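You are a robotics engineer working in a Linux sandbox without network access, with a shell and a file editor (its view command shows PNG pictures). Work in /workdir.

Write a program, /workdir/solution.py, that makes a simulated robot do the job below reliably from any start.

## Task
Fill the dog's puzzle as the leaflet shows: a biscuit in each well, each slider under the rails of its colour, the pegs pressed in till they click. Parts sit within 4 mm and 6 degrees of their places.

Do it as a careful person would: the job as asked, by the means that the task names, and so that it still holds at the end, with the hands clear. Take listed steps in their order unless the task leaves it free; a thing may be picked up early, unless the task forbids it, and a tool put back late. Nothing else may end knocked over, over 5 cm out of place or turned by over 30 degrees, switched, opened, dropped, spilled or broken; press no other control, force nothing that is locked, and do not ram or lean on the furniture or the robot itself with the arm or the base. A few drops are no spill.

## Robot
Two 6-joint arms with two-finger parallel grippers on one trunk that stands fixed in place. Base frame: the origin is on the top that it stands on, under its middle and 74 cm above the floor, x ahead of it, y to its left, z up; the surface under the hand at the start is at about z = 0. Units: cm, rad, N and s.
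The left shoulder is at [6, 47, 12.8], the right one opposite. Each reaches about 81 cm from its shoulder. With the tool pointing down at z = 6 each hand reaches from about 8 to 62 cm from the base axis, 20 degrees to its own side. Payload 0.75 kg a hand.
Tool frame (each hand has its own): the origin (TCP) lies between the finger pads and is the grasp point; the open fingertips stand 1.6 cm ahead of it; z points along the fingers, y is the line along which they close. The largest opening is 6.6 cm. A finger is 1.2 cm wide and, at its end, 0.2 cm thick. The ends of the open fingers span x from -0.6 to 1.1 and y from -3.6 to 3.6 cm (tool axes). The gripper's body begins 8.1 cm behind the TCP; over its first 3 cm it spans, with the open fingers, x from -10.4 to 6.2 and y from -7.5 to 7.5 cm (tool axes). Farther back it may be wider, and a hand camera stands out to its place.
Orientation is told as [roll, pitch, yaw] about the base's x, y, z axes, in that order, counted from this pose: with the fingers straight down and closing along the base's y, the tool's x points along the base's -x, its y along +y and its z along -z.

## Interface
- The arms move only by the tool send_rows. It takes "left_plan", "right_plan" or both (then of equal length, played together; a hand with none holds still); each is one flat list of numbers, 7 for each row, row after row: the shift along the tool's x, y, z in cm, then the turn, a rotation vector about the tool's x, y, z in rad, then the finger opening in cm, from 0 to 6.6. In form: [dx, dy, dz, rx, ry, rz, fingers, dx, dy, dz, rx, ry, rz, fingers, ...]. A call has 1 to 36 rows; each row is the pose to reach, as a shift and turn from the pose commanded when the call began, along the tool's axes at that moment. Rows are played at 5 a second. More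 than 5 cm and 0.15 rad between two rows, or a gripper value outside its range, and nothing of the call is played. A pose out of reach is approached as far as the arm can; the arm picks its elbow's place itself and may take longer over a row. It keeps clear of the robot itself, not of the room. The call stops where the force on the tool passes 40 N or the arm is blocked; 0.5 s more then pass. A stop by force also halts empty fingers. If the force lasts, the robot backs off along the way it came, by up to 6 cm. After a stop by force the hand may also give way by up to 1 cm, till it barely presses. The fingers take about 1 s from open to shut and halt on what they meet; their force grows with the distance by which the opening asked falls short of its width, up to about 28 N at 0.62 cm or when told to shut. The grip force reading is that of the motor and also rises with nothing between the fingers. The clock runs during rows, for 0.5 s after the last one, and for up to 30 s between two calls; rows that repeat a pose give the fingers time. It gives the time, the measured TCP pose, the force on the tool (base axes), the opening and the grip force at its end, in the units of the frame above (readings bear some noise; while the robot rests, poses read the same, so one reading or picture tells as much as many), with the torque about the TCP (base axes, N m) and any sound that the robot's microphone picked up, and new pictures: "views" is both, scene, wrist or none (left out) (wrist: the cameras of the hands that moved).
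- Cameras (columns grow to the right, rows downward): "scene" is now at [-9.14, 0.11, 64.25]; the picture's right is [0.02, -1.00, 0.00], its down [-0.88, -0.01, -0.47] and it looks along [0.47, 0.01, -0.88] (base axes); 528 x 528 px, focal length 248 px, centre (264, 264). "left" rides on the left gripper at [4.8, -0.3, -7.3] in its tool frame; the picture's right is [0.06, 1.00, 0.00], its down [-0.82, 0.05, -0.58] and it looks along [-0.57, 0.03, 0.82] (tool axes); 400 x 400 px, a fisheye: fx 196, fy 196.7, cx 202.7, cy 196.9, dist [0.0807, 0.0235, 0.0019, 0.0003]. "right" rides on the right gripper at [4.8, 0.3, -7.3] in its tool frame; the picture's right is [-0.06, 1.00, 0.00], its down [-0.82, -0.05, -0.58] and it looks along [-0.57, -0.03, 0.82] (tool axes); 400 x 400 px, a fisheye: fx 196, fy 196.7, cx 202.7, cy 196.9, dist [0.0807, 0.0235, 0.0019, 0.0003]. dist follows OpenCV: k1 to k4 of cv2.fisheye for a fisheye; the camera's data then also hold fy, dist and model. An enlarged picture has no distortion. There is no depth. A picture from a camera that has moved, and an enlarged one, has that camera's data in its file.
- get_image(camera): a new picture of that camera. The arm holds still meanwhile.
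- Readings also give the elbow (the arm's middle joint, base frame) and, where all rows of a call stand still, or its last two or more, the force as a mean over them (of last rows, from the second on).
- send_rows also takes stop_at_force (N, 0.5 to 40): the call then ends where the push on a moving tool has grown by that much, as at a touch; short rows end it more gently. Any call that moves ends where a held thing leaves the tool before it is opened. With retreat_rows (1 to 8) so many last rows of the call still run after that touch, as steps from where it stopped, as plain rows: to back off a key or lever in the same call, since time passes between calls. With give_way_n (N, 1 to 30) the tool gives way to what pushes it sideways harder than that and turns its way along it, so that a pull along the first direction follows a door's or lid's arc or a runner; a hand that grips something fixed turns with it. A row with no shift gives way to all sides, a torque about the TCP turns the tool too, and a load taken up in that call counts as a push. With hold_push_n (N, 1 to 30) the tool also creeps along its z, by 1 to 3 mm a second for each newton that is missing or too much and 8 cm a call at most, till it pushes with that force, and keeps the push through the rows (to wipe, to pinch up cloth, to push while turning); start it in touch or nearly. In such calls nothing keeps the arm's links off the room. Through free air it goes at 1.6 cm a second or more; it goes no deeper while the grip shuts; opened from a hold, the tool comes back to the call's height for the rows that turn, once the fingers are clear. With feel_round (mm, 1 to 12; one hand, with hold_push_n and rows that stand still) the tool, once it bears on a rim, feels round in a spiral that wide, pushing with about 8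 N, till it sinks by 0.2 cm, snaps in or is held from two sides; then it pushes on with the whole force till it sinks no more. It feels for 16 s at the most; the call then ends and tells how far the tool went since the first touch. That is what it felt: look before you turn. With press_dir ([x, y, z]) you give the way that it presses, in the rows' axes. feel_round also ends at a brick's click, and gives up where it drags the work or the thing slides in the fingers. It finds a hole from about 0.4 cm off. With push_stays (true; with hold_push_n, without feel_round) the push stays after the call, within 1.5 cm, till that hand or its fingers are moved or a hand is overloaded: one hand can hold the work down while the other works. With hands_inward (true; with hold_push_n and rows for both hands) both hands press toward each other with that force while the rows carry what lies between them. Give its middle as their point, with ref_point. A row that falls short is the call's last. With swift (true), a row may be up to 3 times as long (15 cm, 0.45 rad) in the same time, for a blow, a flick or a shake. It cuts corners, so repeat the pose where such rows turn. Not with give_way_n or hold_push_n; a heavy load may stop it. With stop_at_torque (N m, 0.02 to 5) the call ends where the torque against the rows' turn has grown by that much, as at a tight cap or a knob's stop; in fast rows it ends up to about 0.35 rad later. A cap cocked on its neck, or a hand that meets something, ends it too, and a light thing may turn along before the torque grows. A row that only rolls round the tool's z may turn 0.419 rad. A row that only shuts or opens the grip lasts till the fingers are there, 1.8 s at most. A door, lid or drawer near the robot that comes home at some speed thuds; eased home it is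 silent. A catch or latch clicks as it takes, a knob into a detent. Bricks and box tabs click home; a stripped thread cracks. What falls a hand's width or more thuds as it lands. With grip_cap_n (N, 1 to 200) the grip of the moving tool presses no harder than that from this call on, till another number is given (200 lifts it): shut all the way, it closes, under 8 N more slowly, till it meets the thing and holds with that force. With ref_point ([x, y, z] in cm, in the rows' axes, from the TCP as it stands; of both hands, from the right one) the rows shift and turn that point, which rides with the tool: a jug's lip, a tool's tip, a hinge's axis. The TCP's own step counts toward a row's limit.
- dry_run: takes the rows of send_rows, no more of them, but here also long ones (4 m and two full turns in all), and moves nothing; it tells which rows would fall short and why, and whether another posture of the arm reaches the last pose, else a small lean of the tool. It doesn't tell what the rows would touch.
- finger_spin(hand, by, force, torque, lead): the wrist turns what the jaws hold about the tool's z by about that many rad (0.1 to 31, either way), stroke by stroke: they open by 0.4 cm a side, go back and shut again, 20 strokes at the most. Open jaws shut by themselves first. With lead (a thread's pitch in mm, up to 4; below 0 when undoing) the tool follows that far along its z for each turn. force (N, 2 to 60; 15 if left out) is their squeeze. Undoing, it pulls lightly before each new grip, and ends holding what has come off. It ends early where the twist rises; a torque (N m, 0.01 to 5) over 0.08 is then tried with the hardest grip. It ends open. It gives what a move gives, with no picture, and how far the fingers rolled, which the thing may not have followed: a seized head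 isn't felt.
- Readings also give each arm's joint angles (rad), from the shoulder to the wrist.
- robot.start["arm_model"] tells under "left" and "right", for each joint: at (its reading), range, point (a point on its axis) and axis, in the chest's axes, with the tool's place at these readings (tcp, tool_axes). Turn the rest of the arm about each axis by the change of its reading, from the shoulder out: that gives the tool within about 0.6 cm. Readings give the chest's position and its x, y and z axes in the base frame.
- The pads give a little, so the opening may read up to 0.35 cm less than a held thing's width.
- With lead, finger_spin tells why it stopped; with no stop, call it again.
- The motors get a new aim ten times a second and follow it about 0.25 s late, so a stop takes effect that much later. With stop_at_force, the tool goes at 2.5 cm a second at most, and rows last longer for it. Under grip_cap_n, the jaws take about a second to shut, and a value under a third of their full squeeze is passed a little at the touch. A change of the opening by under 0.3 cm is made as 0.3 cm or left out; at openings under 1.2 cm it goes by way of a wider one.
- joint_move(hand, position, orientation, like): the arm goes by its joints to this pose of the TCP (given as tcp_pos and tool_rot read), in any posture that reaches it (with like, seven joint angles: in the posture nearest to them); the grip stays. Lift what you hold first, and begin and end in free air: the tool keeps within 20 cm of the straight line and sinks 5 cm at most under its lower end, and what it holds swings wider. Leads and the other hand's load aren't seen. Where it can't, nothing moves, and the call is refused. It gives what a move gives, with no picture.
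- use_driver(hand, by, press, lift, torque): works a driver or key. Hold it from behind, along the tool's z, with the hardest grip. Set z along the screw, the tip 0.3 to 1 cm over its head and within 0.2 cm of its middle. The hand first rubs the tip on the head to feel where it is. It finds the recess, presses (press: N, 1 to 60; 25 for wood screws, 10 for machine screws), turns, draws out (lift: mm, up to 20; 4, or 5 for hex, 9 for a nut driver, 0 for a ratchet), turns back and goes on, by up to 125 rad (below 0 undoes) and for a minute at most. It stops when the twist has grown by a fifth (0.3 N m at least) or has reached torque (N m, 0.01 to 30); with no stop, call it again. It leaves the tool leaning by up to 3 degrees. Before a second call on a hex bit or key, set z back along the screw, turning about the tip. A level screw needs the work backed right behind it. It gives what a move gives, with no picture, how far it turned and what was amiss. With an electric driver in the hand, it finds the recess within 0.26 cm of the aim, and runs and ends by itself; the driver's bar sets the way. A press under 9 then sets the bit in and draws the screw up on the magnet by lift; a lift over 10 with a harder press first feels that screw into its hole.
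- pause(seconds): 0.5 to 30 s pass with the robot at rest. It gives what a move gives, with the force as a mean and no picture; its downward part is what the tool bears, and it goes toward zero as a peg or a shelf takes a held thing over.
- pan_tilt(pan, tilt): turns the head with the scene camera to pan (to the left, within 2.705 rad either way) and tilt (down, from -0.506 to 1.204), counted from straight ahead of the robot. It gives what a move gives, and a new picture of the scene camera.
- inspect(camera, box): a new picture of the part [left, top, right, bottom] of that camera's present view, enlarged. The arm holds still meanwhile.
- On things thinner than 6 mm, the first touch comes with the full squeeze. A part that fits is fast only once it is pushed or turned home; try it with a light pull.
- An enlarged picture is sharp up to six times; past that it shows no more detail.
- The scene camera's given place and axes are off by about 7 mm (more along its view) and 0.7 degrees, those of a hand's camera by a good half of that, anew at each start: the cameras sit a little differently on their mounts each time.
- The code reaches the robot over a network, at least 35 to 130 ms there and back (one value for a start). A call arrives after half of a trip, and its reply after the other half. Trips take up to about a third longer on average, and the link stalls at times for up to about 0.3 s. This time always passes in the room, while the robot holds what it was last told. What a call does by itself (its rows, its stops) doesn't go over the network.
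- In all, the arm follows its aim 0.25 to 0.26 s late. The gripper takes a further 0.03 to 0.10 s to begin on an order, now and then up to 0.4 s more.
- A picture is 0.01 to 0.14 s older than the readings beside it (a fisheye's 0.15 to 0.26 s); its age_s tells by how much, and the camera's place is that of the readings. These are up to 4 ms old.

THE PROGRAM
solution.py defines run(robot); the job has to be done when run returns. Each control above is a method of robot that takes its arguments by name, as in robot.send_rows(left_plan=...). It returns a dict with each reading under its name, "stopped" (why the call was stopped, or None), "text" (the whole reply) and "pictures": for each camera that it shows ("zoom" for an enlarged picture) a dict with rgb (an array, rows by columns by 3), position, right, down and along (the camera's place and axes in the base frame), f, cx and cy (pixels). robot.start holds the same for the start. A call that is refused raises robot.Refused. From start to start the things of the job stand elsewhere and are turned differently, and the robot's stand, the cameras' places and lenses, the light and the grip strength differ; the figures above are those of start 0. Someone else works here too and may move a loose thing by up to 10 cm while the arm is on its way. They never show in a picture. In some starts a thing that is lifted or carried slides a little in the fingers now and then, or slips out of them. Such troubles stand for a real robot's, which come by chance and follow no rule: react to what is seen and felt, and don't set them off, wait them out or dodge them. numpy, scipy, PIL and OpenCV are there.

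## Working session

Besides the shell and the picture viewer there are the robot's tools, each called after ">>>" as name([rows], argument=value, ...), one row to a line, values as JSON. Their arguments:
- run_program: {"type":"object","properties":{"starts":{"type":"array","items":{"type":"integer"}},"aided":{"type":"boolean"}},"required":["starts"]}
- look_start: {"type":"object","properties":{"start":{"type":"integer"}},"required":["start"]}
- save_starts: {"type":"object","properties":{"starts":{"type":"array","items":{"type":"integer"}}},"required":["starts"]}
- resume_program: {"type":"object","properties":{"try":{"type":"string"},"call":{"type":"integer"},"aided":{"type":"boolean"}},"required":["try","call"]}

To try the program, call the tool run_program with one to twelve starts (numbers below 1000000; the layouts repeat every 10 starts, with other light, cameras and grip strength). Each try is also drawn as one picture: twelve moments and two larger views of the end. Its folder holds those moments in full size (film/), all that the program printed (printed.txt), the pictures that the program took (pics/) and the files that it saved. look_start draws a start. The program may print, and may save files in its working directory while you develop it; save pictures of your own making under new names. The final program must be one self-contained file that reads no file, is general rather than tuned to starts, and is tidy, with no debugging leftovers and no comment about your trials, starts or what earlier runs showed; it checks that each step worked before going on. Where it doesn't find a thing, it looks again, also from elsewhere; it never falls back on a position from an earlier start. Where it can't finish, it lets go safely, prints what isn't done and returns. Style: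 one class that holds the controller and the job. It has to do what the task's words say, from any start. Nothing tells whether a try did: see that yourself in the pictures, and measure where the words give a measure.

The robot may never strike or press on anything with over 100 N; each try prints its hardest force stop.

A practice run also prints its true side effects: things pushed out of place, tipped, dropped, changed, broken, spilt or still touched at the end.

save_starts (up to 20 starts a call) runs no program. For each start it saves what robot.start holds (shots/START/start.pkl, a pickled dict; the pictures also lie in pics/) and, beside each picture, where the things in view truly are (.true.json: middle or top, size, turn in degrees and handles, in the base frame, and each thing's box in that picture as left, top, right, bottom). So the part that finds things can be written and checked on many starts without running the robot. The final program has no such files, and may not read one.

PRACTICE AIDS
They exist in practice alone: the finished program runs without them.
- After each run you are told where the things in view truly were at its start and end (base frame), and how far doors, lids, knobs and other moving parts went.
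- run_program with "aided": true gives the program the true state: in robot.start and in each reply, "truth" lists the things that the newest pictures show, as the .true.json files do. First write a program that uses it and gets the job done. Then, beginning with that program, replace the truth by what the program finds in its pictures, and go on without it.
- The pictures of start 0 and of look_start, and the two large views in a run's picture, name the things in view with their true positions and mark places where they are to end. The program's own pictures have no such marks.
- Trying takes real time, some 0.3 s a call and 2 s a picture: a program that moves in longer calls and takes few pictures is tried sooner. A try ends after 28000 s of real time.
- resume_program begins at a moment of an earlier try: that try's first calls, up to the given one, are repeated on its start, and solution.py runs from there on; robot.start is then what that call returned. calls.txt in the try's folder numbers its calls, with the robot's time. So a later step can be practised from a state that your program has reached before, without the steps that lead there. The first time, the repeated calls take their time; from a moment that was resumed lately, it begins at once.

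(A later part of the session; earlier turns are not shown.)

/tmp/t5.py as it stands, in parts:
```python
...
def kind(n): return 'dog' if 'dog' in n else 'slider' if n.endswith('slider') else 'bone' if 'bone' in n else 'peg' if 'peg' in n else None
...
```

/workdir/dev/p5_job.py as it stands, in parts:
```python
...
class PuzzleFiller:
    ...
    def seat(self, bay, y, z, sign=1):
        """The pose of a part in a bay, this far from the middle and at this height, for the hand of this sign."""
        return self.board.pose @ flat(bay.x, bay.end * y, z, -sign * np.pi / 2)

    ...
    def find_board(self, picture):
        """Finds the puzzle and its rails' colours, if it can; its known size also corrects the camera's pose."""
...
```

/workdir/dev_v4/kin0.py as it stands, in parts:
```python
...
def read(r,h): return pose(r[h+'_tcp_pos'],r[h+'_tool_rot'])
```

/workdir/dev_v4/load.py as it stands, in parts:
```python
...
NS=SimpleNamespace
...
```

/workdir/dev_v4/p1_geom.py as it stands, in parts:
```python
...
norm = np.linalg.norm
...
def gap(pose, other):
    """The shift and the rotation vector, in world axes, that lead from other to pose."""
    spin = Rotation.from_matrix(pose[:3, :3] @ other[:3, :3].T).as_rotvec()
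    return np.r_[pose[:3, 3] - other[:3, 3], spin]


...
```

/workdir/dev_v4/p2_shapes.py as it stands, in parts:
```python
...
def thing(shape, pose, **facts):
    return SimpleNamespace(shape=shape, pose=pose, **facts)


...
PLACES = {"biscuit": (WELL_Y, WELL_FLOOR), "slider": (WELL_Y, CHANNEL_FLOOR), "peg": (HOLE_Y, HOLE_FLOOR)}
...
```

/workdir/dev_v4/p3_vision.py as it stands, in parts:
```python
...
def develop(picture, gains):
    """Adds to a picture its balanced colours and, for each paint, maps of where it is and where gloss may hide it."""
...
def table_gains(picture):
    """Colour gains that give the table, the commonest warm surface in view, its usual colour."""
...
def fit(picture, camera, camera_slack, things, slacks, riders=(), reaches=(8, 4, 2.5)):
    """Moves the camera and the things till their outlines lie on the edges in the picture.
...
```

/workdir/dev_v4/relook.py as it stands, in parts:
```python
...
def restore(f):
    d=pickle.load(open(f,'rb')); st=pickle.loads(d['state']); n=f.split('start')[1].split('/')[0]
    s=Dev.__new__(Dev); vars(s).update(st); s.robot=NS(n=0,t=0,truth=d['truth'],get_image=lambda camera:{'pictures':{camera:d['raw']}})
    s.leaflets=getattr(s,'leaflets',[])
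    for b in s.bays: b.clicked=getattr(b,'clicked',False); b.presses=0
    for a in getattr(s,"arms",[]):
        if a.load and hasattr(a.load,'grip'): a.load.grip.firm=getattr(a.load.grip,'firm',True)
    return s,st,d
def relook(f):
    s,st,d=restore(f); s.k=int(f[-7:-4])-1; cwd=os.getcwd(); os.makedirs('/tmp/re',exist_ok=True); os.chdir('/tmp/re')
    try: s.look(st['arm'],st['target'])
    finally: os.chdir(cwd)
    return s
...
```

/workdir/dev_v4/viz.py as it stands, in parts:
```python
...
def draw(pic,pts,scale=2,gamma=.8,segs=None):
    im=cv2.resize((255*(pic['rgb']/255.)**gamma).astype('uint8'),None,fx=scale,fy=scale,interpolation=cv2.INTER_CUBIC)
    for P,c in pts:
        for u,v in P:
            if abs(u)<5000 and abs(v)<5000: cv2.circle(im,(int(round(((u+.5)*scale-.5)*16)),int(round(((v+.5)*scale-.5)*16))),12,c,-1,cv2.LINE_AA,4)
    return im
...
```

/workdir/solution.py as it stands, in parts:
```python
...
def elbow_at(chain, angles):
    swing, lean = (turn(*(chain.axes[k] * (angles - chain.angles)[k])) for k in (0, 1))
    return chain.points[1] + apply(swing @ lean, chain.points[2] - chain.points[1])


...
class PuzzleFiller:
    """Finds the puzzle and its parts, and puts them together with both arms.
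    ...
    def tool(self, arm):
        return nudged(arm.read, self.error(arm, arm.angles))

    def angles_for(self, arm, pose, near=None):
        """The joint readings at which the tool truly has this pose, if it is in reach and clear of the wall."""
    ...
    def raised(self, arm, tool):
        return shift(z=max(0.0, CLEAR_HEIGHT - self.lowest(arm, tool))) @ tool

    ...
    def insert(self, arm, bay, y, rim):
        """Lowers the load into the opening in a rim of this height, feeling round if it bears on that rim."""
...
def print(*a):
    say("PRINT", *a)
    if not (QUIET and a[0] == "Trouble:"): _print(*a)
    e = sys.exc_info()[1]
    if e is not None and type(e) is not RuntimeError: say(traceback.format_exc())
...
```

```bash
cd /workdir && cat dev/devrun.py dev/load.py dev/sum.sh dev/ctx.sh dev/ed.py dev/xdrop.py; ls shots | tr '\n' ' '
```

```text
import pickle, traceback, time, os, sys
np.set_printoptions(precision=2, suppress=True, linewidth=220)
LOG = open('log.txt', 'w', buffering=1)
_print = print
QUIET = True
def say(*a): _print(*a, file=LOG)
def print(*a):
    say("PRINT", *a)
    if not (QUIET and a[0] == "Trouble:"): _print(*a)
    e = sys.exc_info()[1]
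    if e is not None and type(e) is not RuntimeError: say(traceback.format_exc())
class Spy:
    def __init__(s, robot): s.r = robot; s.start = robot.start; s.Refused = robot.Refused; s.n = 0; s.truth = robot.start.get('truth'); s.t = 0; s.calls = []; s.pics = 0
    def __getattr__(s, name):
        def call(**k):
            r = getattr(s.r, name)(**k); s.n += 1; s.t = r.get('t', s.t); s.pics += len(r.get('pictures') or {})
            if r.get('pictures') and r.get('truth'): s.truth = r['truth']
            extra = {a: b for a, b in r.items() if not a.startswith(('left', 'right', 'chest', 'head', 'stopped in')) and a not in ('t', 'text', 'pictures', 'truth', 'taken') and b}
            if extra and name != 'dry_run': say(f'  #{s.n} t={s.t} {name}', extra)
            s.calls.append((name, k, {a: b for a, b in r.items() if a not in ('pictures', 'truth')}))
            return r
        return call
class Dev(PuzzleFiller):
    k = 0
    def F(s, arm): return np.array(s.reply.get(arm.side + "_mean force", s.reply[arm.side + "_wrist_force"]))
    def rel(s, pose):
        p = inv(s.board.pose) @ pose
        return f'{p[:3,3]} yaw {np.degrees(wrap(yaw_of(p)-np.pi/2,np.pi)):.1f} lean {np.degrees(p[:2,2]).round(1)}' + ('' if p[2, 2] > .7 else f' TOPPLED {p[:3,2]}')
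    def true_rel(s, part, pose):
        T = s.robot.truth or []
        bd = [t for t in T if 'dog' in t['name']]
        if bd: s.tb = flat(*bd[0]['centre'][:2], 0, wrap(np.radians(bd[0]['yaw'] + 90), np.pi))
        c = [t for t in T if part.kind in t['name'] and 'board' not in t['name']]
        if not c or not hasattr(s, 'tb'): return ''
        want = apply(inv(s.board.pose), apply(pose, middle_of(part.shape)))
        t = min(c, key=lambda t: norm(apply(inv(s.tb), t['centre']) - want)); p = apply(inv(s.tb), t['centre'])
        return f" | est-true {want-p} z {t['foot_top_z']} tyaw {np.degrees(wrap(np.radians(t['yaw'])-yaw_of(s.tb)-np.pi/2,np.pi)):.0f} tilt {t['tilt']}"
    def photo(s, arm):
        s.raw = super().photo(arm); return s.raw
    def state(s, **more): return pickle.dumps(dict({k: v for k, v in vars(s).items() if k in 'arms board parts bays scene_camera trays sockets leaflets misses wall stops grasps sounds'.split()}, **more))
    def draw(s, items, camera, riders, name):
        picture = s.view.picture
        rim = outline(picture, camera, items, riding(camera, riders[:1]))
        im = cv2.resize((255 * (picture['colours'].clip(0, 255) / 255.) ** .7).astype('uint8'), None, fx=1.5, fy=1.5, interpolation=cv2.INTER_CUBIC)
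        if len(rim.pixel):
            e, pl = find_edges(picture, rim, 2.5)
            for (u, v), ok in zip(rim.pixel, pl > .25): cv2.circle(im, (int(((u + .5) * 1.5 - .5) * 16), int(((v + .5) * 1.5 - .5) * 16)), 10, (0, 255, 0) if ok else (255, 0, 255), -1, cv2.LINE_AA, 4)
        cv2.imwrite(name, im[..., ::-1])
    def look(s, arm, target=None, **kw):
        before = s.tool(arm); state = s.state(arm=arm, target=target)
        out = super().look(arm, target, **kw); s.k += 1
        picture, found, near, riders = s.last_look; g = gap(s.tool(arm), before)
        msg = f'look {s.k} #{s.robot.n} {arm.side} corr {g[:3]} {np.degrees(g[3:]).round(1)} all {found.share@found.expected/max(1,found.expected.sum()):.2f}/{found.expected.sum():.0f} brd {found.share[0]:.2f}'
        items = [s.bare_board()] + near[1:] if target and target.kind == 'biscuit' else list(near)
        if arm.load:
            w = s.tool(arm) @ arm.load.pose; p = arm.load.pose; items.append(thing(arm.load.shape, w))
            msg += f' | load {arm.load.share:.2f} w={arm.width} hand {p[:3,3]} {np.degrees(np.arctan2(-p[0,2],-p[2,2])):.1f} at {s.rel(w)}' + s.true_rel(arm.load, w)
        if target: msg += f' | {target.kind} {target.share:.2f} at {s.rel(target.pose)}' + s.true_rel(target, target.pose); items.append(target)
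        say(msg); s.draw(items, s.view.camera, riders, f'look{s.k:03d}.jpg')
        with open(f'look{s.k:03d}.pkl', 'wb') as f: pickle.dump(dict(raw=s.raw, state=state, truth=s.robot.truth), f)
        return out
    def measure(s, part, likely, *a):
        out = super().measure(part, likely, *a)
        if out and not hasattr(part, 'grip') or out and all(arm.load is not part for arm in s.arms): say('  UNLIKELY', part.kind)
        if len(likely[0]) > 3:
            say(f'  identify {part.kind} {part.share:.2f} at {s.rel(part.pose)}' + s.true_rel(part, part.pose)); s.draw([part], s.view.camera, s.view.blinds, f'look{s.k:03d}b.jpg')
        return out
    def overview(s, *a):
        p = super().overview(*a); s.k += 1; cv2.imwrite(f'view{s.k:03d}.jpg', p['rgb'][..., ::-1])
        with open(f'view{s.k:03d}.pkl', 'wb') as f: pickle.dump(dict(raw={a: b for a, b in p.items() if a not in ('maps', 'colours', 'glossy')}, state=s.state(), truth=s.robot.truth), f)
        return p
    def survey(s, *a):
        super().survey(*a); say(f'survey {s.k} #{s.robot.n} board', s.board.pose[:2, 3], round(np.degrees(yaw_of(s.board.pose)), 1), 'wall', s.wall, 'seated', sum(bool(p.bay) for p in s.parts), ' | '.join(f"{p.kind[0]}{p.paint if p.paint<4 else ''} {apply(inv(s.board.pose),p.pose[:3,3]).round(1)}{'' if p.pose[2,2]>.9 else ' lying'}" for p in s.parts if not p.bay))
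    def settle(s, arm, goal, tolerance):
        n = s.robot.n; m = super().settle(arm, goal, tolerance)
        if s.robot.n > n: say(f'  settle {s.robot.n-n} left {m[:3]} {np.degrees(m[3:]).round(1)}')
        return m
    def move(s, arm, *goals, **kw):
        super().move(arm, *goals, **kw); m = gap(s.tool(arm), goals[-1])
        say(f'  move #{s.robot.n} {arm.side[0]} {"T" if kw.get("touching") else ""} to {apply(inv(s.board.pose), goals[-1][:3,3]) if s.board else ""} off {m[:3]} {np.degrees(m[3:]).round(1)} F {s.F(arm).round(0)} lag {(s.lag(arm)*1000).round(0)}' + (f' load {apply(inv(s.board.pose), s.load_pose(arm)[:3,3])} w {arm.width}' if arm.load else ''))
    def grip(s, arm, *a):
        super().grip(arm, *a); say(f'  grip {np.round(a,2)} -> {arm.width} {s.reply[arm.side+"_gripper_force"]}')
    def press(s, arm, force, *a):
        out = super().press(arm, force, *a); say(f'  press {force} -> {s.rel(s.tool(arm) @ (arm.load.pose if arm.load else np.eye(4)))} F {s.F(arm).round(1)} w {arm.width}'); return out
    def plan_grasp(s, arm, part, bay):
        g = super().plan_grasp(arm, part, bay); t = part.pose @ g.hold
        say(f'== pick {part.kind} t={s.robot.t} #{s.robot.n} {"direct" if g.direct else "INDIRECT"} z-axis {t[:3,2]} y-axis {t[:3,1]} open {g.opening:.2f} room {s.room_for(thing(finger_shape(g.opening) + [HAND_BODY], t), part):.2f}'); return g
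    def shows(s, picture, camera, part):
        ok = super().shows(picture, camera, part)
        if part.bay and not ok: say('  NOT SHOWN', part.kind, s.rel(part.pose))
        if ok and not part.bay: say('  FALLEN in well', s.rel(part.pose))
        return ok
    def command(s, arm, pose):
        b = arm.read; t = s.robot.t; super().command(arm, pose); say(f'  command #{s.robot.n} moved {gap(arm.read, b)[:3]} in {s.robot.t-t:.1f}s F {s.F(arm).round(0)}')
    def measure_load(s, part):
        t = part.taken; super().measure_load(part)
        if part.taken is not t: say('  LOOSE FIT', gap(part.taken, t)[:3], np.degrees(gap(part.taken, t)[3:]).round(1))
    def put_down(s, arm): say('== put down'); super().put_down(arm)
def run(robot):
    spy = Spy(robot); t0 = time.time()
    try: Dev(spy).run()
    except Exception: say(traceback.format_exc()); _print(traceback.format_exc()[-300:])
    say('elbow max y', max(r['left_elbow'][1] for n, k, r in spy.calls if 'left_elbow' in r))
    say('end', spy.n, 'calls', spy.pics, 'pictures', spy.t, 's; real', round(time.time() - t0), 'cpu', round(time.process_time()))
    pickle.dump(spy.calls, open('calls.pkl', 'wb'))
import sys,json,pickle,time,glob; sys.path.insert(0,'dev')
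for f in 'p1_geom p2_shapes p3_vision p4_arm p5_job'.split(): exec(compile(open(f'dev/{f}.py').read(),f'dev/{f}.py','exec'))
from viz import *
np.set_printoptions(precision=2,suppress=True,linewidth=200)
NS=SimpleNamespace
PAL=np.array([(255,0,0),(255,255,0),(0,0,255),(0,255,0),(140,70,20),(70,90,120),(255,160,200),(255,255,255),(0,0,0),(170,170,120)],float)
def classes(pic): return np.einsum('khw,kc->hwc',pic['maps'],PAL).clip(0,255).astype('uint8')
#!/bin/bash
# short digest of runs
for d in "$@"; do echo "### $d"; grep -E "^(PRINT|end|elbow|Traceback|[A-Za-z]*Error)|NOT SHOWN|FALLEN|LOOSE|UNLIKELY|INDIRECT|held up|thud|identify|== put|== DROP" $d/log.txt | cut -c1-${W:-200} | uniq | head -${N:-25}; echo "snaps $(grep -c snap $d/log.txt) $(grep -m1 -o 'wall [0-9.]*' $d/log.txt)"; done
#!/bin/bash
# ctx.sh run pattern before [nth] [after]
L=runs/$1/log.txt; n=$(grep -n -E "$2" $L | sed -n "${4:-1}p" | cut -d: -f1)
sed -n "$((n-$3>0?n-$3:1)),$((n+${5:-0}))p" $L | sed -E 's/ lag \[[^]]*\]//; s/ +/ /g; s/\[ /[/g' | { if [ -z "$C" ]; then sed -E 's/corr.*\] all/all/'; else cat; fi; } | cut -c1-${W:-230}
import re
class Ed:
    def __init__(s,f): s.f='/workdir/dev/'+f+'.py'; s.p=open(s.f).read()
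    def sub(s,a,b,n=1):
        assert s.p.count(a)==n,(s.p.count(a),a); s.p=s.p.replace(a,b); s.save()
    def method(s,name,text):
        """replace a method or function by name"""
        m=re.search(r'^( *)def '+name+r'\(.*?(?=^\1(?:def |# ---)|^(?:def |class |# ---)|\Z)',s.p,re.S|re.M); assert m,name
        tail=re.search(r'\n*\Z',m.group(0)).group(0)
        s.p=s.p[:m.start()]+(text.strip('\n')+tail if text.strip() else '')+s.p[m.end():]; s.save()
    def save(s): open(s.f,'w').write(s.p)


class Dropper(Dev):
    plan_of = None
    def place(s, arm, part, bay):
        n = s.count[part.kind] = s.count.get(part.kind, -1) + 1
        s.armed = n in s.when[part.kind]
        try: super().place(arm, part, bay)
        finally: s.armed = False
    def travel(s, arm, goal):
        s.fire = bool(getattr(s, 'armed', False) and arm.load); s.armed = False
        try: super().travel(arm, goal)
        finally: s.fire = False
    def send(s, arm, poses, **o):
        if getattr(s, 'fire', False):
            s.fire = False; k = s.rng.integers(1, len(poses) + 1)
            super().send(arm, poses[:k]); load, arm.load = arm.load, None
            arm.opening = min(6.6, arm.width + .8); super().send(arm, [arm.aim] * 2); arm.opening = 0; arm.load = load
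            say(f'== DROP {load.kind} #{s.robot.n} at', apply(inv(s.board.pose), s.load_pose(arm)[:3, 3]))
            poses = poses[k - 1:] + [poses[-1]] * 4
        return super().send(arm, poses, **o)
def run(robot):
    spy = Spy(robot); t0 = time.time(); s = Dropper(spy)
    s.rng = np.random.default_rng(int(abs(robot.start['pictures']['scene']['position'][0]) * 1e4) + SEED); s.count = {}
    s.when = {k: set(s.rng.choice(5, n, replace=False)) for k, n in DROPS.items()}
    try: s.run()
    except Exception: say(traceback.format_exc()); _print(traceback.format_exc()[-300:])
    say('end', spy.n, 'calls', spy.pics, 'pictures', spy.t, 's; real', round(time.time() - t0), 'cpu', round(time.process_time()))
    pickle.dump(spy.calls, open('calls.pkl', 'wb'))
SEED = 0
DROPS = dict(biscuit=2, slider=2, peg=2)
0 1 10 11 12 13 14 15 16 17 18 19 2 20 21 22 23 24 25 26 27 28 29 3 4 5 53 6 7 8 9 
```

```bash
cd /workdir && cat > dev/xstart.py <<'EOF'
import sys,pickle,glob,numpy as np
sys.path.insert(0,'/workdir')
import solution as S
np.set_printoptions(precision=2,suppress=True,linewidth=200)
class R: pass
for f in sorted(glob.glob('shots/*/start.pkl'),key=lambda s:int(s.split('/')[1])):
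    r=R(); r.start=pickle.load(open(f,'rb'))
    p=S.PuzzleFiller(r)
    out=[]
    for arm in p.arms:
        t=p.tool(arm)
        try:
            p.angles_for(arm,p.raised(arm,t),arm.angles); ok='ok '
        except RuntimeError as e: ok='BAD'
        out.append(f"{ok} {t[:3,3]} {arm.angles} el {S.elbow_at(arm.chain,arm.angles)[1]:.1f}")
    print(f.split('/')[1],' | '.join(out))
print(p.arms[0].chain.limits)
EOF
python dev/xstart.py
```

```text
0 ok  [39.55 46.98 20.4 ] [ 0.   -0.07  1.73 -0.    1.49  0.  ] el 47.0 | ok  [ 28.78 -30.44  35.33] [ 0.63 -0.17  1.33 -0.    1.99  0.63] el -46.5
1 ok  [35.28  3.77 21.97] [0.98 0.74 0.45 0.   1.97 0.97] el 26.6 | ok  [ 32.98 -25.72  24.55] [ 0.67 -0.05  1.57 -0.    1.63  0.67] el -44.2
2 ok  [29.04  0.01 21.92] [1.11 0.75 0.44 0.   1.97 1.11] el 24.7 | ok  [ 30.49 -28.65  33.98] [ 0.64 -0.11  1.31 -0.    1.95  0.64] el -45.3
3 ok  [39.68 47.05 27.54] [-0.   -0.06  1.48 -0.    1.73 -0.  ] el 47.0 | ok  [ 29.78 -33.07  27.89] [ 0.53 -0.26  1.68  0.    1.73  0.53] el -48.0
4 ok  [39.54 47.07 20.42] [-0.   -0.07  1.73  0.    1.49 -0.  ] el 47.0 | ok  [ 27.54 -31.47  33.  ] [ 0.62 -0.25  1.5   0.    1.91  0.62] el -48.0
5 ok  [35.22  4.1  21.92] [ 0.97  0.71  0.52 -0.    1.93  0.97] el 27.2 | ok  [ 40.95 -39.31  27.2 ] [ 0.22  0.01  1.41 -0.    1.73  0.22] el -45.6
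6 ok  [28.93  2.02 22.08] [1.1  0.59 0.72 0.   1.84 1.1 ] el 27.6 | ok  [ 34.73 -40.3   31.65] [ 0.23 -0.17  1.46 -0.    1.86  0.23] el -46.8
7 ok  [28.96  1.88 21.99] [1.1  0.61 0.7  0.   1.85 1.1 ] el 27.4 | ok  [ 34.   -24.41  25.29] [0.68 0.01 1.47 0.   1.67 0.68] el -43.0
8 ok  [35.21  4.02 21.96] [0.97 0.71 0.51 0.   1.94 0.97] el 27.1 | ok  [ 33.91 -33.14  30.07] [ 0.46 -0.13  1.47 -0.    1.81  0.46] el -46.1
9 ok  [39.57 47.02 20.46] [-0.   -0.07  1.73  0.    1.49 -0.  ] el 47.0 | ok  [ 33.39 -45.47  34.02] [ 0.06 -0.21  1.42 -0.    1.94  0.05] el -47.0
10 ok  [39.56 46.98 20.41] [ 0.   -0.07  1.73 -0.    1.49  0.  ] el 47.0 | ok  [ 28.97 -30.21  32.85] [ 0.63 -0.19  1.44 -0.    1.9   0.63] el -46.9
11 ok  [28.79  4.09 26.56] [1.08 0.57 0.6  0.   1.99 1.08] el 28.2 | ok  [ 32.25 -30.8   34.87] [ 0.55 -0.08  1.26 -0.    1.98  0.55] el -45.2
12 ok  [39.56 47.07 20.38] [-0.   -0.07  1.73  0.    1.49 -0.01] el 47.0 | ok  [ 27.48 -22.36  30.41] [ 0.85 -0.07  1.4  -0.    1.83  0.85] el -44.1
13 ok  [28.98  1.41 22.08] [ 1.1   0.63  0.65 -0.    1.88  1.1 ] el 26.8 | ok  [ 29.81 -36.31  26.95] [ 0.42 -0.31  1.76 -0.    1.7   0.42] el -48.4
14 ok  [28.93  2.16 22.  ] [ 1.1   0.59  0.73 -0.    1.84  1.1 ] el 27.7 | ok  [ 31.33 -27.73  29.2 ] [ 0.65 -0.11  1.48  0.    1.78  0.65] el -45.4
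15 ok  [39.58 47.08 21.79] [-0.   -0.07  1.69 -0.    1.54 -0.01] el 47.0 | ok  [ 38.18 -32.86  22.26] [ 0.41 -0.02  1.61  0.    1.56  0.41] el -44.8
16 ok  [35.25  3.6  22.01] [ 0.98  0.75  0.43 -0.    1.97  0.97] el 26.4 | ok  [ 37.5  -43.13  26.92] [ 0.12 -0.13  1.58 -0.    1.7   0.12] el -46.7
17 ok  [34.79  6.55 22.03] [0.95 0.55 0.8  0.   1.81 0.95] el 30.1 | ok  [ 42.7  -34.42  24.24] [ 0.33  0.11  1.39 -0.    1.66  0.33] el -44.1
18 ok  [28.94  1.78 21.96] [1.1  0.61 0.69 0.   1.86 1.1 ] el 27.3 | ok  [ 40.02 -36.15  24.49] [ 0.31  0.    1.51 -0.    1.64  0.31] el -45.2
19 ok  [39.62 47.04 24.29] [-0.   -0.07  1.6   0.    1.62 -0.01] el 47.0 | ok  [ 38.68 -43.98  24.85] [ 0.09 -0.1   1.62 -0.    1.63  0.09] el -46.7
20 ok  [28.95  1.28 21.94] [ 1.11  0.65  0.63 -0.    1.89  1.1 ] el 26.6 | ok  [ 28.14 -31.    33.69] [ 0.63 -0.22  1.44  0.    1.93  0.62] el -47.4
21 BAD [29.05 -0.32 21.95] [1.12 0.8  0.34 0.   2.02 1.12] el 23.9 | ok  [ 30.58 -33.24  32.27] [ 0.51 -0.21  1.48 -0.    1.88  0.51] el -47.2
22 ok  [29.04  0.39 21.9 ] [1.11 0.71 0.51 0.   1.93 1.11] el 25.4 | ok  [ 33.02 -25.65  25.51] [ 0.67 -0.04  1.53 -0.    1.66  0.67] el -44.1
23 ok  [28.99  1.14 22.03] [ 1.11  0.65  0.61 -0.    1.89  1.1 ] el 26.5 | ok  [ 33.24 -37.99  31.04] [ 0.32 -0.2   1.51  0.    1.84  0.32] el -47.0
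24 ok  [29.04 -0.17 21.98] [ 1.12  0.77  0.39 -0.    1.99  1.11] el 24.3 | ok  [ 32.25 -35.55  26.48] [ 0.41 -0.23  1.7   0.    1.68  0.41] el -47.4
25 BAD [29.02 -0.61 22.  ] [1.12 0.85 0.23 0.   2.07 1.12] el 23.1 | ok  [ 27.62 -22.18  32.74] [ 0.85 -0.04  1.28  0.    1.91  0.85] el -43.4
26 ok  [39.62 46.99 20.53] [ 0.   -0.07  1.73 -0.    1.49 -0.  ] el 47.0 | ok  [ 31.73 -27.28  30.82] [ 0.65 -0.08  1.39 -0.    1.84  0.65] el -44.8
27 ok  [28.98 -0.03 21.97] [1.12 0.75 0.43 0.   1.98 1.11] el 24.6 | ok  [ 37.67 -35.14  28.94] [ 0.36 -0.04  1.42 -0.    1.78  0.35] el -45.4
28 ok  [35.27  3.59 21.95] [0.98 0.76 0.42 0.   1.98 0.97] el 26.3 | ok  [ 30.97 -36.38  24.66] [ 0.4  -0.28  1.81  0.    1.62  0.4 ] el -48.0
29 ok  [39.68 47.03 27.95] [-0.   -0.06  1.47  0.    1.74 -0.  ] el 47.0 | ok  [ 36.65 -44.27  28.49] [ 0.09 -0.15  1.55 -0.    1.75  0.09] el -46.9
53 BAD [29.01 -0.55 22.21] [1.12 0.83 0.27 0.   2.04 1.12] el 23.5 | ok  [ 30.46 -35.99  28.81] [ 0.42 -0.28  1.66 -0.    1.76  0.42] el -48.0
[[-3.05  3.05]
 [-1.82  1.22]
 [ 0.03  3.11]
 [-3.05  3.05]
 [-1.83  2.2 ]
 [-3.05  3.05]]
```

```bash
cd /workdir && ls runs; ls runs | grep 023; cat dev/relook.py dev/resurvey.py; d=$(ls -d runs/*023*45* | head -1); echo $d; grep -n -E "NOT SHOWN|survey|identify" $d/log.txt | cut -c1-220; ls $d | grep view
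```

```text
018_start3
018_start9
019_start12
019_start15
019_start26
019_start9
020_start0
020_start1
020_start4
020_start8
021_start30
021_start31
021_start32
021_start33
021_start34
021_start35
021_start36
021_start37
021_start38
021_start39
021_start43
021_start47
022_start32
022_start33
023_start32
023_start38
023_start40
023_start41
023_start42
023_start43
023_start44
023_start45
023_start46
023_start48
023_start49
023_start53
023_start32
023_start38
023_start40
023_start41
023_start42
023_start43
023_start44
023_start45
023_start46
023_start48
023_start49
023_start53
exec(open('dev/load.py').read())
import io,os,builtins
src=open('dev/devrun.py').read().replace("open('log.txt', 'w', buffering=1)","sys.stdout"); exec(src); print=builtins.print
def restore(f):
    d=pickle.load(open(f,'rb')); st=pickle.loads(d['state']); n=f.split('start')[1].split('/')[0]
    s=Dev.__new__(Dev); vars(s).update(st); s.robot=NS(n=0,t=0,truth=d['truth'],get_image=lambda camera:{'pictures':{camera:d['raw']}})
    s.leaflets=getattr(s,'leaflets',[])
    for b in s.bays: b.clicked=getattr(b,'clicked',False); b.presses=0
    for a in getattr(s,"arms",[]):
        if a.load and hasattr(a.load,'grip'): a.load.grip.firm=getattr(a.load.grip,'firm',True)
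    return s,st,d
def relook(f):
    s,st,d=restore(f); s.k=int(f[-7:-4])-1; cwd=os.getcwd(); os.makedirs('/tmp/re',exist_ok=True); os.chdir('/tmp/re')
    try: s.look(st['arm'],st['target'])
    finally: os.chdir(cwd)
    return s
if __name__=='__main__':
    for k in sys.argv[2:]: relook(f'runs/{sys.argv[1]}/look{int(k):03d}.pkl')
exec(open('dev/relook.py').read().split("if __name__")[0])
from multiprocessing import Pool
_bm=best_match; SC=[]
def best_match(*a):
    r=_bm(*a); SC.append(r); return r
def one(f):
    s,st,d=restore(f); p=develop(d['raw'],table_gains(d['raw'])); SC.clear()
    s.park=lambda arm:None; s.overview=lambda a:p
    for k in ('misses','sockets'): setattr(s,k,getattr(s,k,[]))
    s.shows=lambda *a:PuzzleFiller.shows(s,*a)
    try: PuzzleFiller.survey(s)
    except Exception as e: return f[5:-4]+' '+repr(e),[]
    T=[t for t in d['truth'] or [] if 'board' not in t['name'] and any(k in t['name'] for k in PLACES)]
    msg='';sc=[]; used=set()
    for q in s.parts:
        c=[t for t in T if q.kind in t['name']]
        t=min(c,key=lambda t:norm(np.array(t['centre'])-centre_of(q))) if c else None
        score=max([a for a,b in SC if b is not None and norm(b[:3,3]-q.pose[:3,3])<.8],default=-1)
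        if t is None or norm((np.array(t['centre'])-centre_of(q))[:2])>2.5:
            if not q.bay: msg+=f' FALSE {q.kind} {centre_of(q).round(0)} {score:.2f}'
        else:
            used.add(id(t))
            if not q.bay: sc.append((q.kind,score))
    for t in T:
        if id(t) not in used: msg+=f" MISSED {t['name']} {np.round(apply(inv(s.board.pose),t['centre']),1)}"
    return (f[5:-4]+msg if msg else ''),sc
if __name__=='__main__':
    fs=sorted(sum((glob.glob(f'runs/{a}/view*.pkl') for a in sys.argv[1:]),[]))
    R=[one(f) for f in fs]
    for m,_ in R:
        if m: print(m[:200])
    for k in PLACES:
        v=[b for _,sc in R for a,b in sc if a==k and b>0]; print(k,len(v),np.percentile(v,[0,5,50,100]) if v else '')
runs/023_start45
5:survey 1 #7 board [20.23  0.15] 1.6 wall 61.0 seated 0 b [ -0.1 -25.5   0.9] | b [ -1.1 -35.2   0.9] | b [  0.5 -20.6   0.9] | b [ -0.6 -30.4   0.9] | s0 [-0.9 22.8  0.9] | s1 [ 0.6 32.2  0.9] | s2 [ 8.  21.4  0.9] | s
98:survey 24 #106 board [20.22  0.15] 1.6 wall 61.0 seated 4 s0 [-0.9 22.8  0.9] | s1 [ 0.6 32.2  0.9] | s2 [ 8.  21.4  0.9] | s3 [ 9.5 30.9  0.9] | p [  7.9 -24.8   0.9] | p [  7.  -32.7   0.9] | p [ 14.3 -25.5   0.9] |
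217:survey 59 #236 board [20.08  0.77] 1.5 wall 61.0 seated 8 p [  8.  -25.4   0.9] | p [  7.2 -33.3   0.9] | p [ 14.5 -26.1   0.9] | p [ 13.7 -34.1   0.9]
323:  NOT SHOWN slider [4.  3.6 2.4] yaw 0.0 lean [0. 0.]
324:survey 80 #353 board [20.09  0.75] 1.5 wall 61.0 seated 11 s0 [3.5 3.6 2.4]
327:  identify slider 0.52 at [3.12 3.79 3.1 ] yaw 0.1 lean [ 8.9 -3.7] | est-true [-0.67  0.13  0.68] z [2.4, 5.4] tyaw 0 tilt 0
view001.jpg
view001.pkl
view024.jpg
view024.pkl
view059.jpg
view059.pkl
view080.jpg
view080.pkl
```

```bash
cd /workdir && cat > dev/xshow.py <<'EOF'
exec(open('dev/relook.py').read().split("if __name__")[0])
def one(f,draw=False):
    s,st,d=restore(f)
    if not any(p.bay and p.kind!='biscuit' for p in s.parts): return
    p=develop(d['raw'],table_gains(d['raw']))
    if not s.find_board(p): print(f,'no board'); return
    cam=s.scene_camera; out=''
    seated=[q for q in s.parts if q.bay]
    for q in seated: q.pose=s.seat(q.bay,*PLACES[q.kind])
    for q in seated:
        if q.kind=='biscuit': continue
        blinds=s.blinds(cam,[o for o in seated if o is not q])
        fo=fit(p,cam,[0]*6,[q],[(0.3,0.3,0,0,0,0.03)],blinds,(6,3,2.5))
        out+=f" {q.kind[0]}{q.paint} {fo.share[0]:.2f}/{norm(gap(fo.poses[0],q.pose)):.2f}"
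        if draw:
            s.view=NS(picture=p); s.draw([thing(q.shape,fo.poses[0])],cam,[],f'/tmp/show_{q.kind[0]}{q.paint}.jpg')
    print(f[5:-4],out)
for f in sorted(sum((glob.glob(f'runs/{a}/view*.pkl') for a in sys.argv[1:]),[])): one(f,len(sys.argv)==2)
EOF
python dev/xshow.py '021*' '023*' 2>&1 | cut -c1-200; python dev/xshow.py 023_start45 >/dev/null; python -c "
import cv2
a=cv2.imread('/tmp/show_s0.jpg'); print(a.shape); h,w=a.shape[:2]; cv2.imwrite('/tmp/a.png',a[h//5:h*4//5,w//2-400:w//2+400])"
```

```text
021_start30/view059  s0 0.88/0.03 s1 0.87/0.04 s2 0.94/0.04 s3 0.91/0.01
021_start30/view080  s0 0.88/0.06 s1 0.70/0.09 s2 0.88/0.03 s3 0.79/0.02 p7 0.93/0.08 p7 0.84/0.05 p7 0.91/0.12 p7 0.88/0.01
021_start31/view059  s0 0.91/0.07 s1 0.84/0.04 s2 0.89/0.04 s3 0.91/0.03
021_start31/view080  s0 0.84/0.10 s1 0.74/0.03 s2 0.83/0.05 s3 0.77/0.03 p7 0.95/0.06 p7 0.94/0.03 p7 0.91/0.02 p7 0.92/0.03
021_start32/view074  s0 0.83/0.04 s1 0.89/0.04 s2 0.91/0.09 s3 0.92/0.03
021_start32/view095  s0 0.41/0.03 s1 0.83/0.05 s2 0.59/0.05 s3 0.92/0.03 p7 0.93/0.09 p7 0.92/0.11 p7 0.95/0.14 p7 0.93/0.17
021_start33/view066  s0 0.92/0.03 s1 0.86/0.03 s2 0.94/0.04 s3 0.86/0.04
021_start33/view087  s0 0.89/0.10 s1 0.62/0.03 s2 0.85/0.05 s3 0.73/0.04 p7 0.88/0.06 p7 0.93/0.06 p7 0.91/0.05 p7 0.91/0.11
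021_start34/view061  s0 0.78/0.03 s1 0.84/0.02 s2 0.86/0.05 s3 0.90/0.02
021_start34/view082  s0 0.60/0.02 s1 0.84/0.03 s2 0.70/0.01 s3 0.89/0.03 p7 0.91/0.05 p7 0.88/0.06 p7 0.93/0.06 p7 0.87/0.00
021_start35/view059  s0 0.92/0.02 s1 0.85/0.03 s2 0.89/0.03 s3 0.91/0.05
021_start35/view082  s0 0.84/0.07 s1 0.67/0.03 s2 0.81/0.05 s3 0.88/0.04 p7 0.92/0.06 p7 0.92/0.07 p7 0.86/0.09 p7 0.88/0.03
021_start36/view059  s0 0.90/0.04 s1 0.87/0.05 s2 0.93/0.03 s3 0.91/0.02
021_start36/view080  s0 0.85/0.06 s1 0.79/0.10 s2 0.86/0.03 s3 0.88/0.01 p7 0.92/0.05 p7 0.81/0.09 p7 0.92/0.04 p7 0.93/0.04
021_start37/view059  s0 0.81/0.04 s1 0.87/0.05 s2 0.82/0.11 s3 0.92/0.04
021_start37/view080  s0 0.58/0.07 s1 0.82/0.08 s2 0.60/0.05 s3 0.84/0.02 p7 0.93/0.11 p7 0.92/0.07 p7 0.90/0.07 p7 0.91/0.01
021_start39/view059  s0 0.93/0.07 s1 0.85/0.06 s2 0.93/0.02 s3 0.86/0.04
021_start39/view080  s0 0.88/0.09 s1 0.65/0.04 s2 0.84/0.03 s3 0.87/0.01 p7 0.93/0.07 p7 0.82/0.09 p7 0.93/0.05 p7 0.94/0.10
021_start47/view059  s0 0.79/0.04 s1 0.89/0.06 s2 0.88/0.03 s3 0.93/0.01
021_start47/view080  s0 0.74/0.13 s1 0.76/0.09 s2 0.55/0.05 s3 0.83/0.02 p7 0.91/0.08 p7 0.92/0.07 p7 0.92/0.04 p7 0.90/0.05
023_start32/view061  s0 0.82/0.05 s1 0.93/0.07 s2 0.86/0.07 s3 0.94/0.02
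023_start32/view082  s0 0.69/0.05 s1 0.87/0.05 s2 0.72/0.02 s3 0.88/0.05 p7 0.93/0.12 p7 0.91/0.02 p7 0.94/0.09 p7 0.94/0.03
023_start38/view037  s0 0.82/0.01
023_start38/view062  s0 0.87/0.04 s1 0.90/0.07 s2 0.90/0.03 s3 0.94/0.03
023_start38/view083  s0 0.74/0.12 s1 0.86/0.05 s2 0.78/0.03 s3 0.93/0.04 p7 0.87/0.05 p7 0.89/0.07 p7 0.93/0.08 p7 0.91/0.10
023_start40/view059  s0 0.90/0.02 s1 0.87/0.04 s2 0.93/0.07 s3 0.90/0.07
023_start40/view080  s0 0.89/0.08 s1 0.76/0.09 s2 0.82/0.05 s3 0.74/0.01 p7 0.92/0.03 p7 0.91/0.05 p7 0.88/0.05 p7 0.88/0.04
023_start41/view059  s0 0.91/0.04 s1 0.86/0.03 s2 0.93/0.04 s3 0.90/0.02
023_start41/view080  s0 0.78/0.02 s1 0.59/0.05 s2 0.83/0.04 s3 0.83/0.03 p7 0.92/0.06 p7 0.94/0.10 p7 0.91/0.12 p7 0.93/0.09
023_start42/view062  s0 0.83/0.02 s1 0.86/0.05 s2 0.86/0.03 s3 0.90/0.03
023_start42/view083  s0 0.71/0.07 s1 0.87/0.06 s2 0.81/0.06 s3 0.85/0.04 p7 0.88/0.05 p7 0.90/0.11 p7 0.93/0.13 p7 0.89/0.05
023_start43/view060  s0 0.91/0.06 s1 0.88/0.04 s2 0.93/0.03 s3 0.89/0.04
023_start43/view081  s0 0.84/0.05 s1 0.85/0.07 s2 0.92/0.06 s3 0.73/0.03 p7 0.92/0.04 p7 0.90/0.02 p7 0.90/0.04 p7 0.96/0.02
023_start44/view053  s0 0.85/0.05 s2 0.89/0.03 s3 0.92/0.01
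023_start44/view063  s0 0.78/0.01 s2 0.89/0.03 s3 0.91/0.02 s1 0.91/0.05
023_start44/view084  s0 0.70/0.04 s2 0.75/0.05 s3 0.88/0.04 s1 0.85/0.06 p7 0.89/0.01 p7 0.90/0.08 p7 0.92/0.10 p7 0.90/0.04
023_start45/view059  s0 0.71/0.00 s1 0.88/0.06 s2 0.90/0.01 s3 0.86/0.02
023_start45/view080  s0 0.35/0.06 s1 0.81/0.02 s2 0.75/0.03 s3 0.81/0.04 p7 0.92/0.10 p7 0.92/0.07 p7 0.89/0.09 p7 0.92/0.12
023_start46/view059  s0 0.90/0.03 s1 0.83/0.04 s2 0.93/0.01 s3 0.87/0.04
023_start46/view080  s0 0.82/0.04 s1 0.78/0.15 s2 0.91/0.02 s3 0.89/0.04 p7 0.92/0.03 p7 0.91/0.07 p7 0.91/0.04 p7 0.90/0.05
023_start48/view059  s0 0.87/0.04 s1 0.91/0.07 s2 0.88/0.06 s3 0.93/0.02
023_start48/view080  s0 0.65/0.05 s1 0.80/0.07 s2 0.71/0.03 s3 0.88/0.03 p7 0.95/0.04 p7 0.89/0.07 p7 0.93/0.03 p7 0.92/0.05
023_start49/view051  s0 0.88/0.03 s2 0.92/0.06
023_start49/view061  s0 0.84/0.01 s2 0.92/0.03 s1 0.84/0.01 s3 0.89/0.03
023_start49/view082  s0 0.79/0.04 s2 0.83/0.03 s1 0.77/0.02 s3 0.61/0.01 p7 0.91/0.03 p7 0.90/0.03 p7 0.90/0.04 p7 0.93/0.12
(792, 2376, 3)
```

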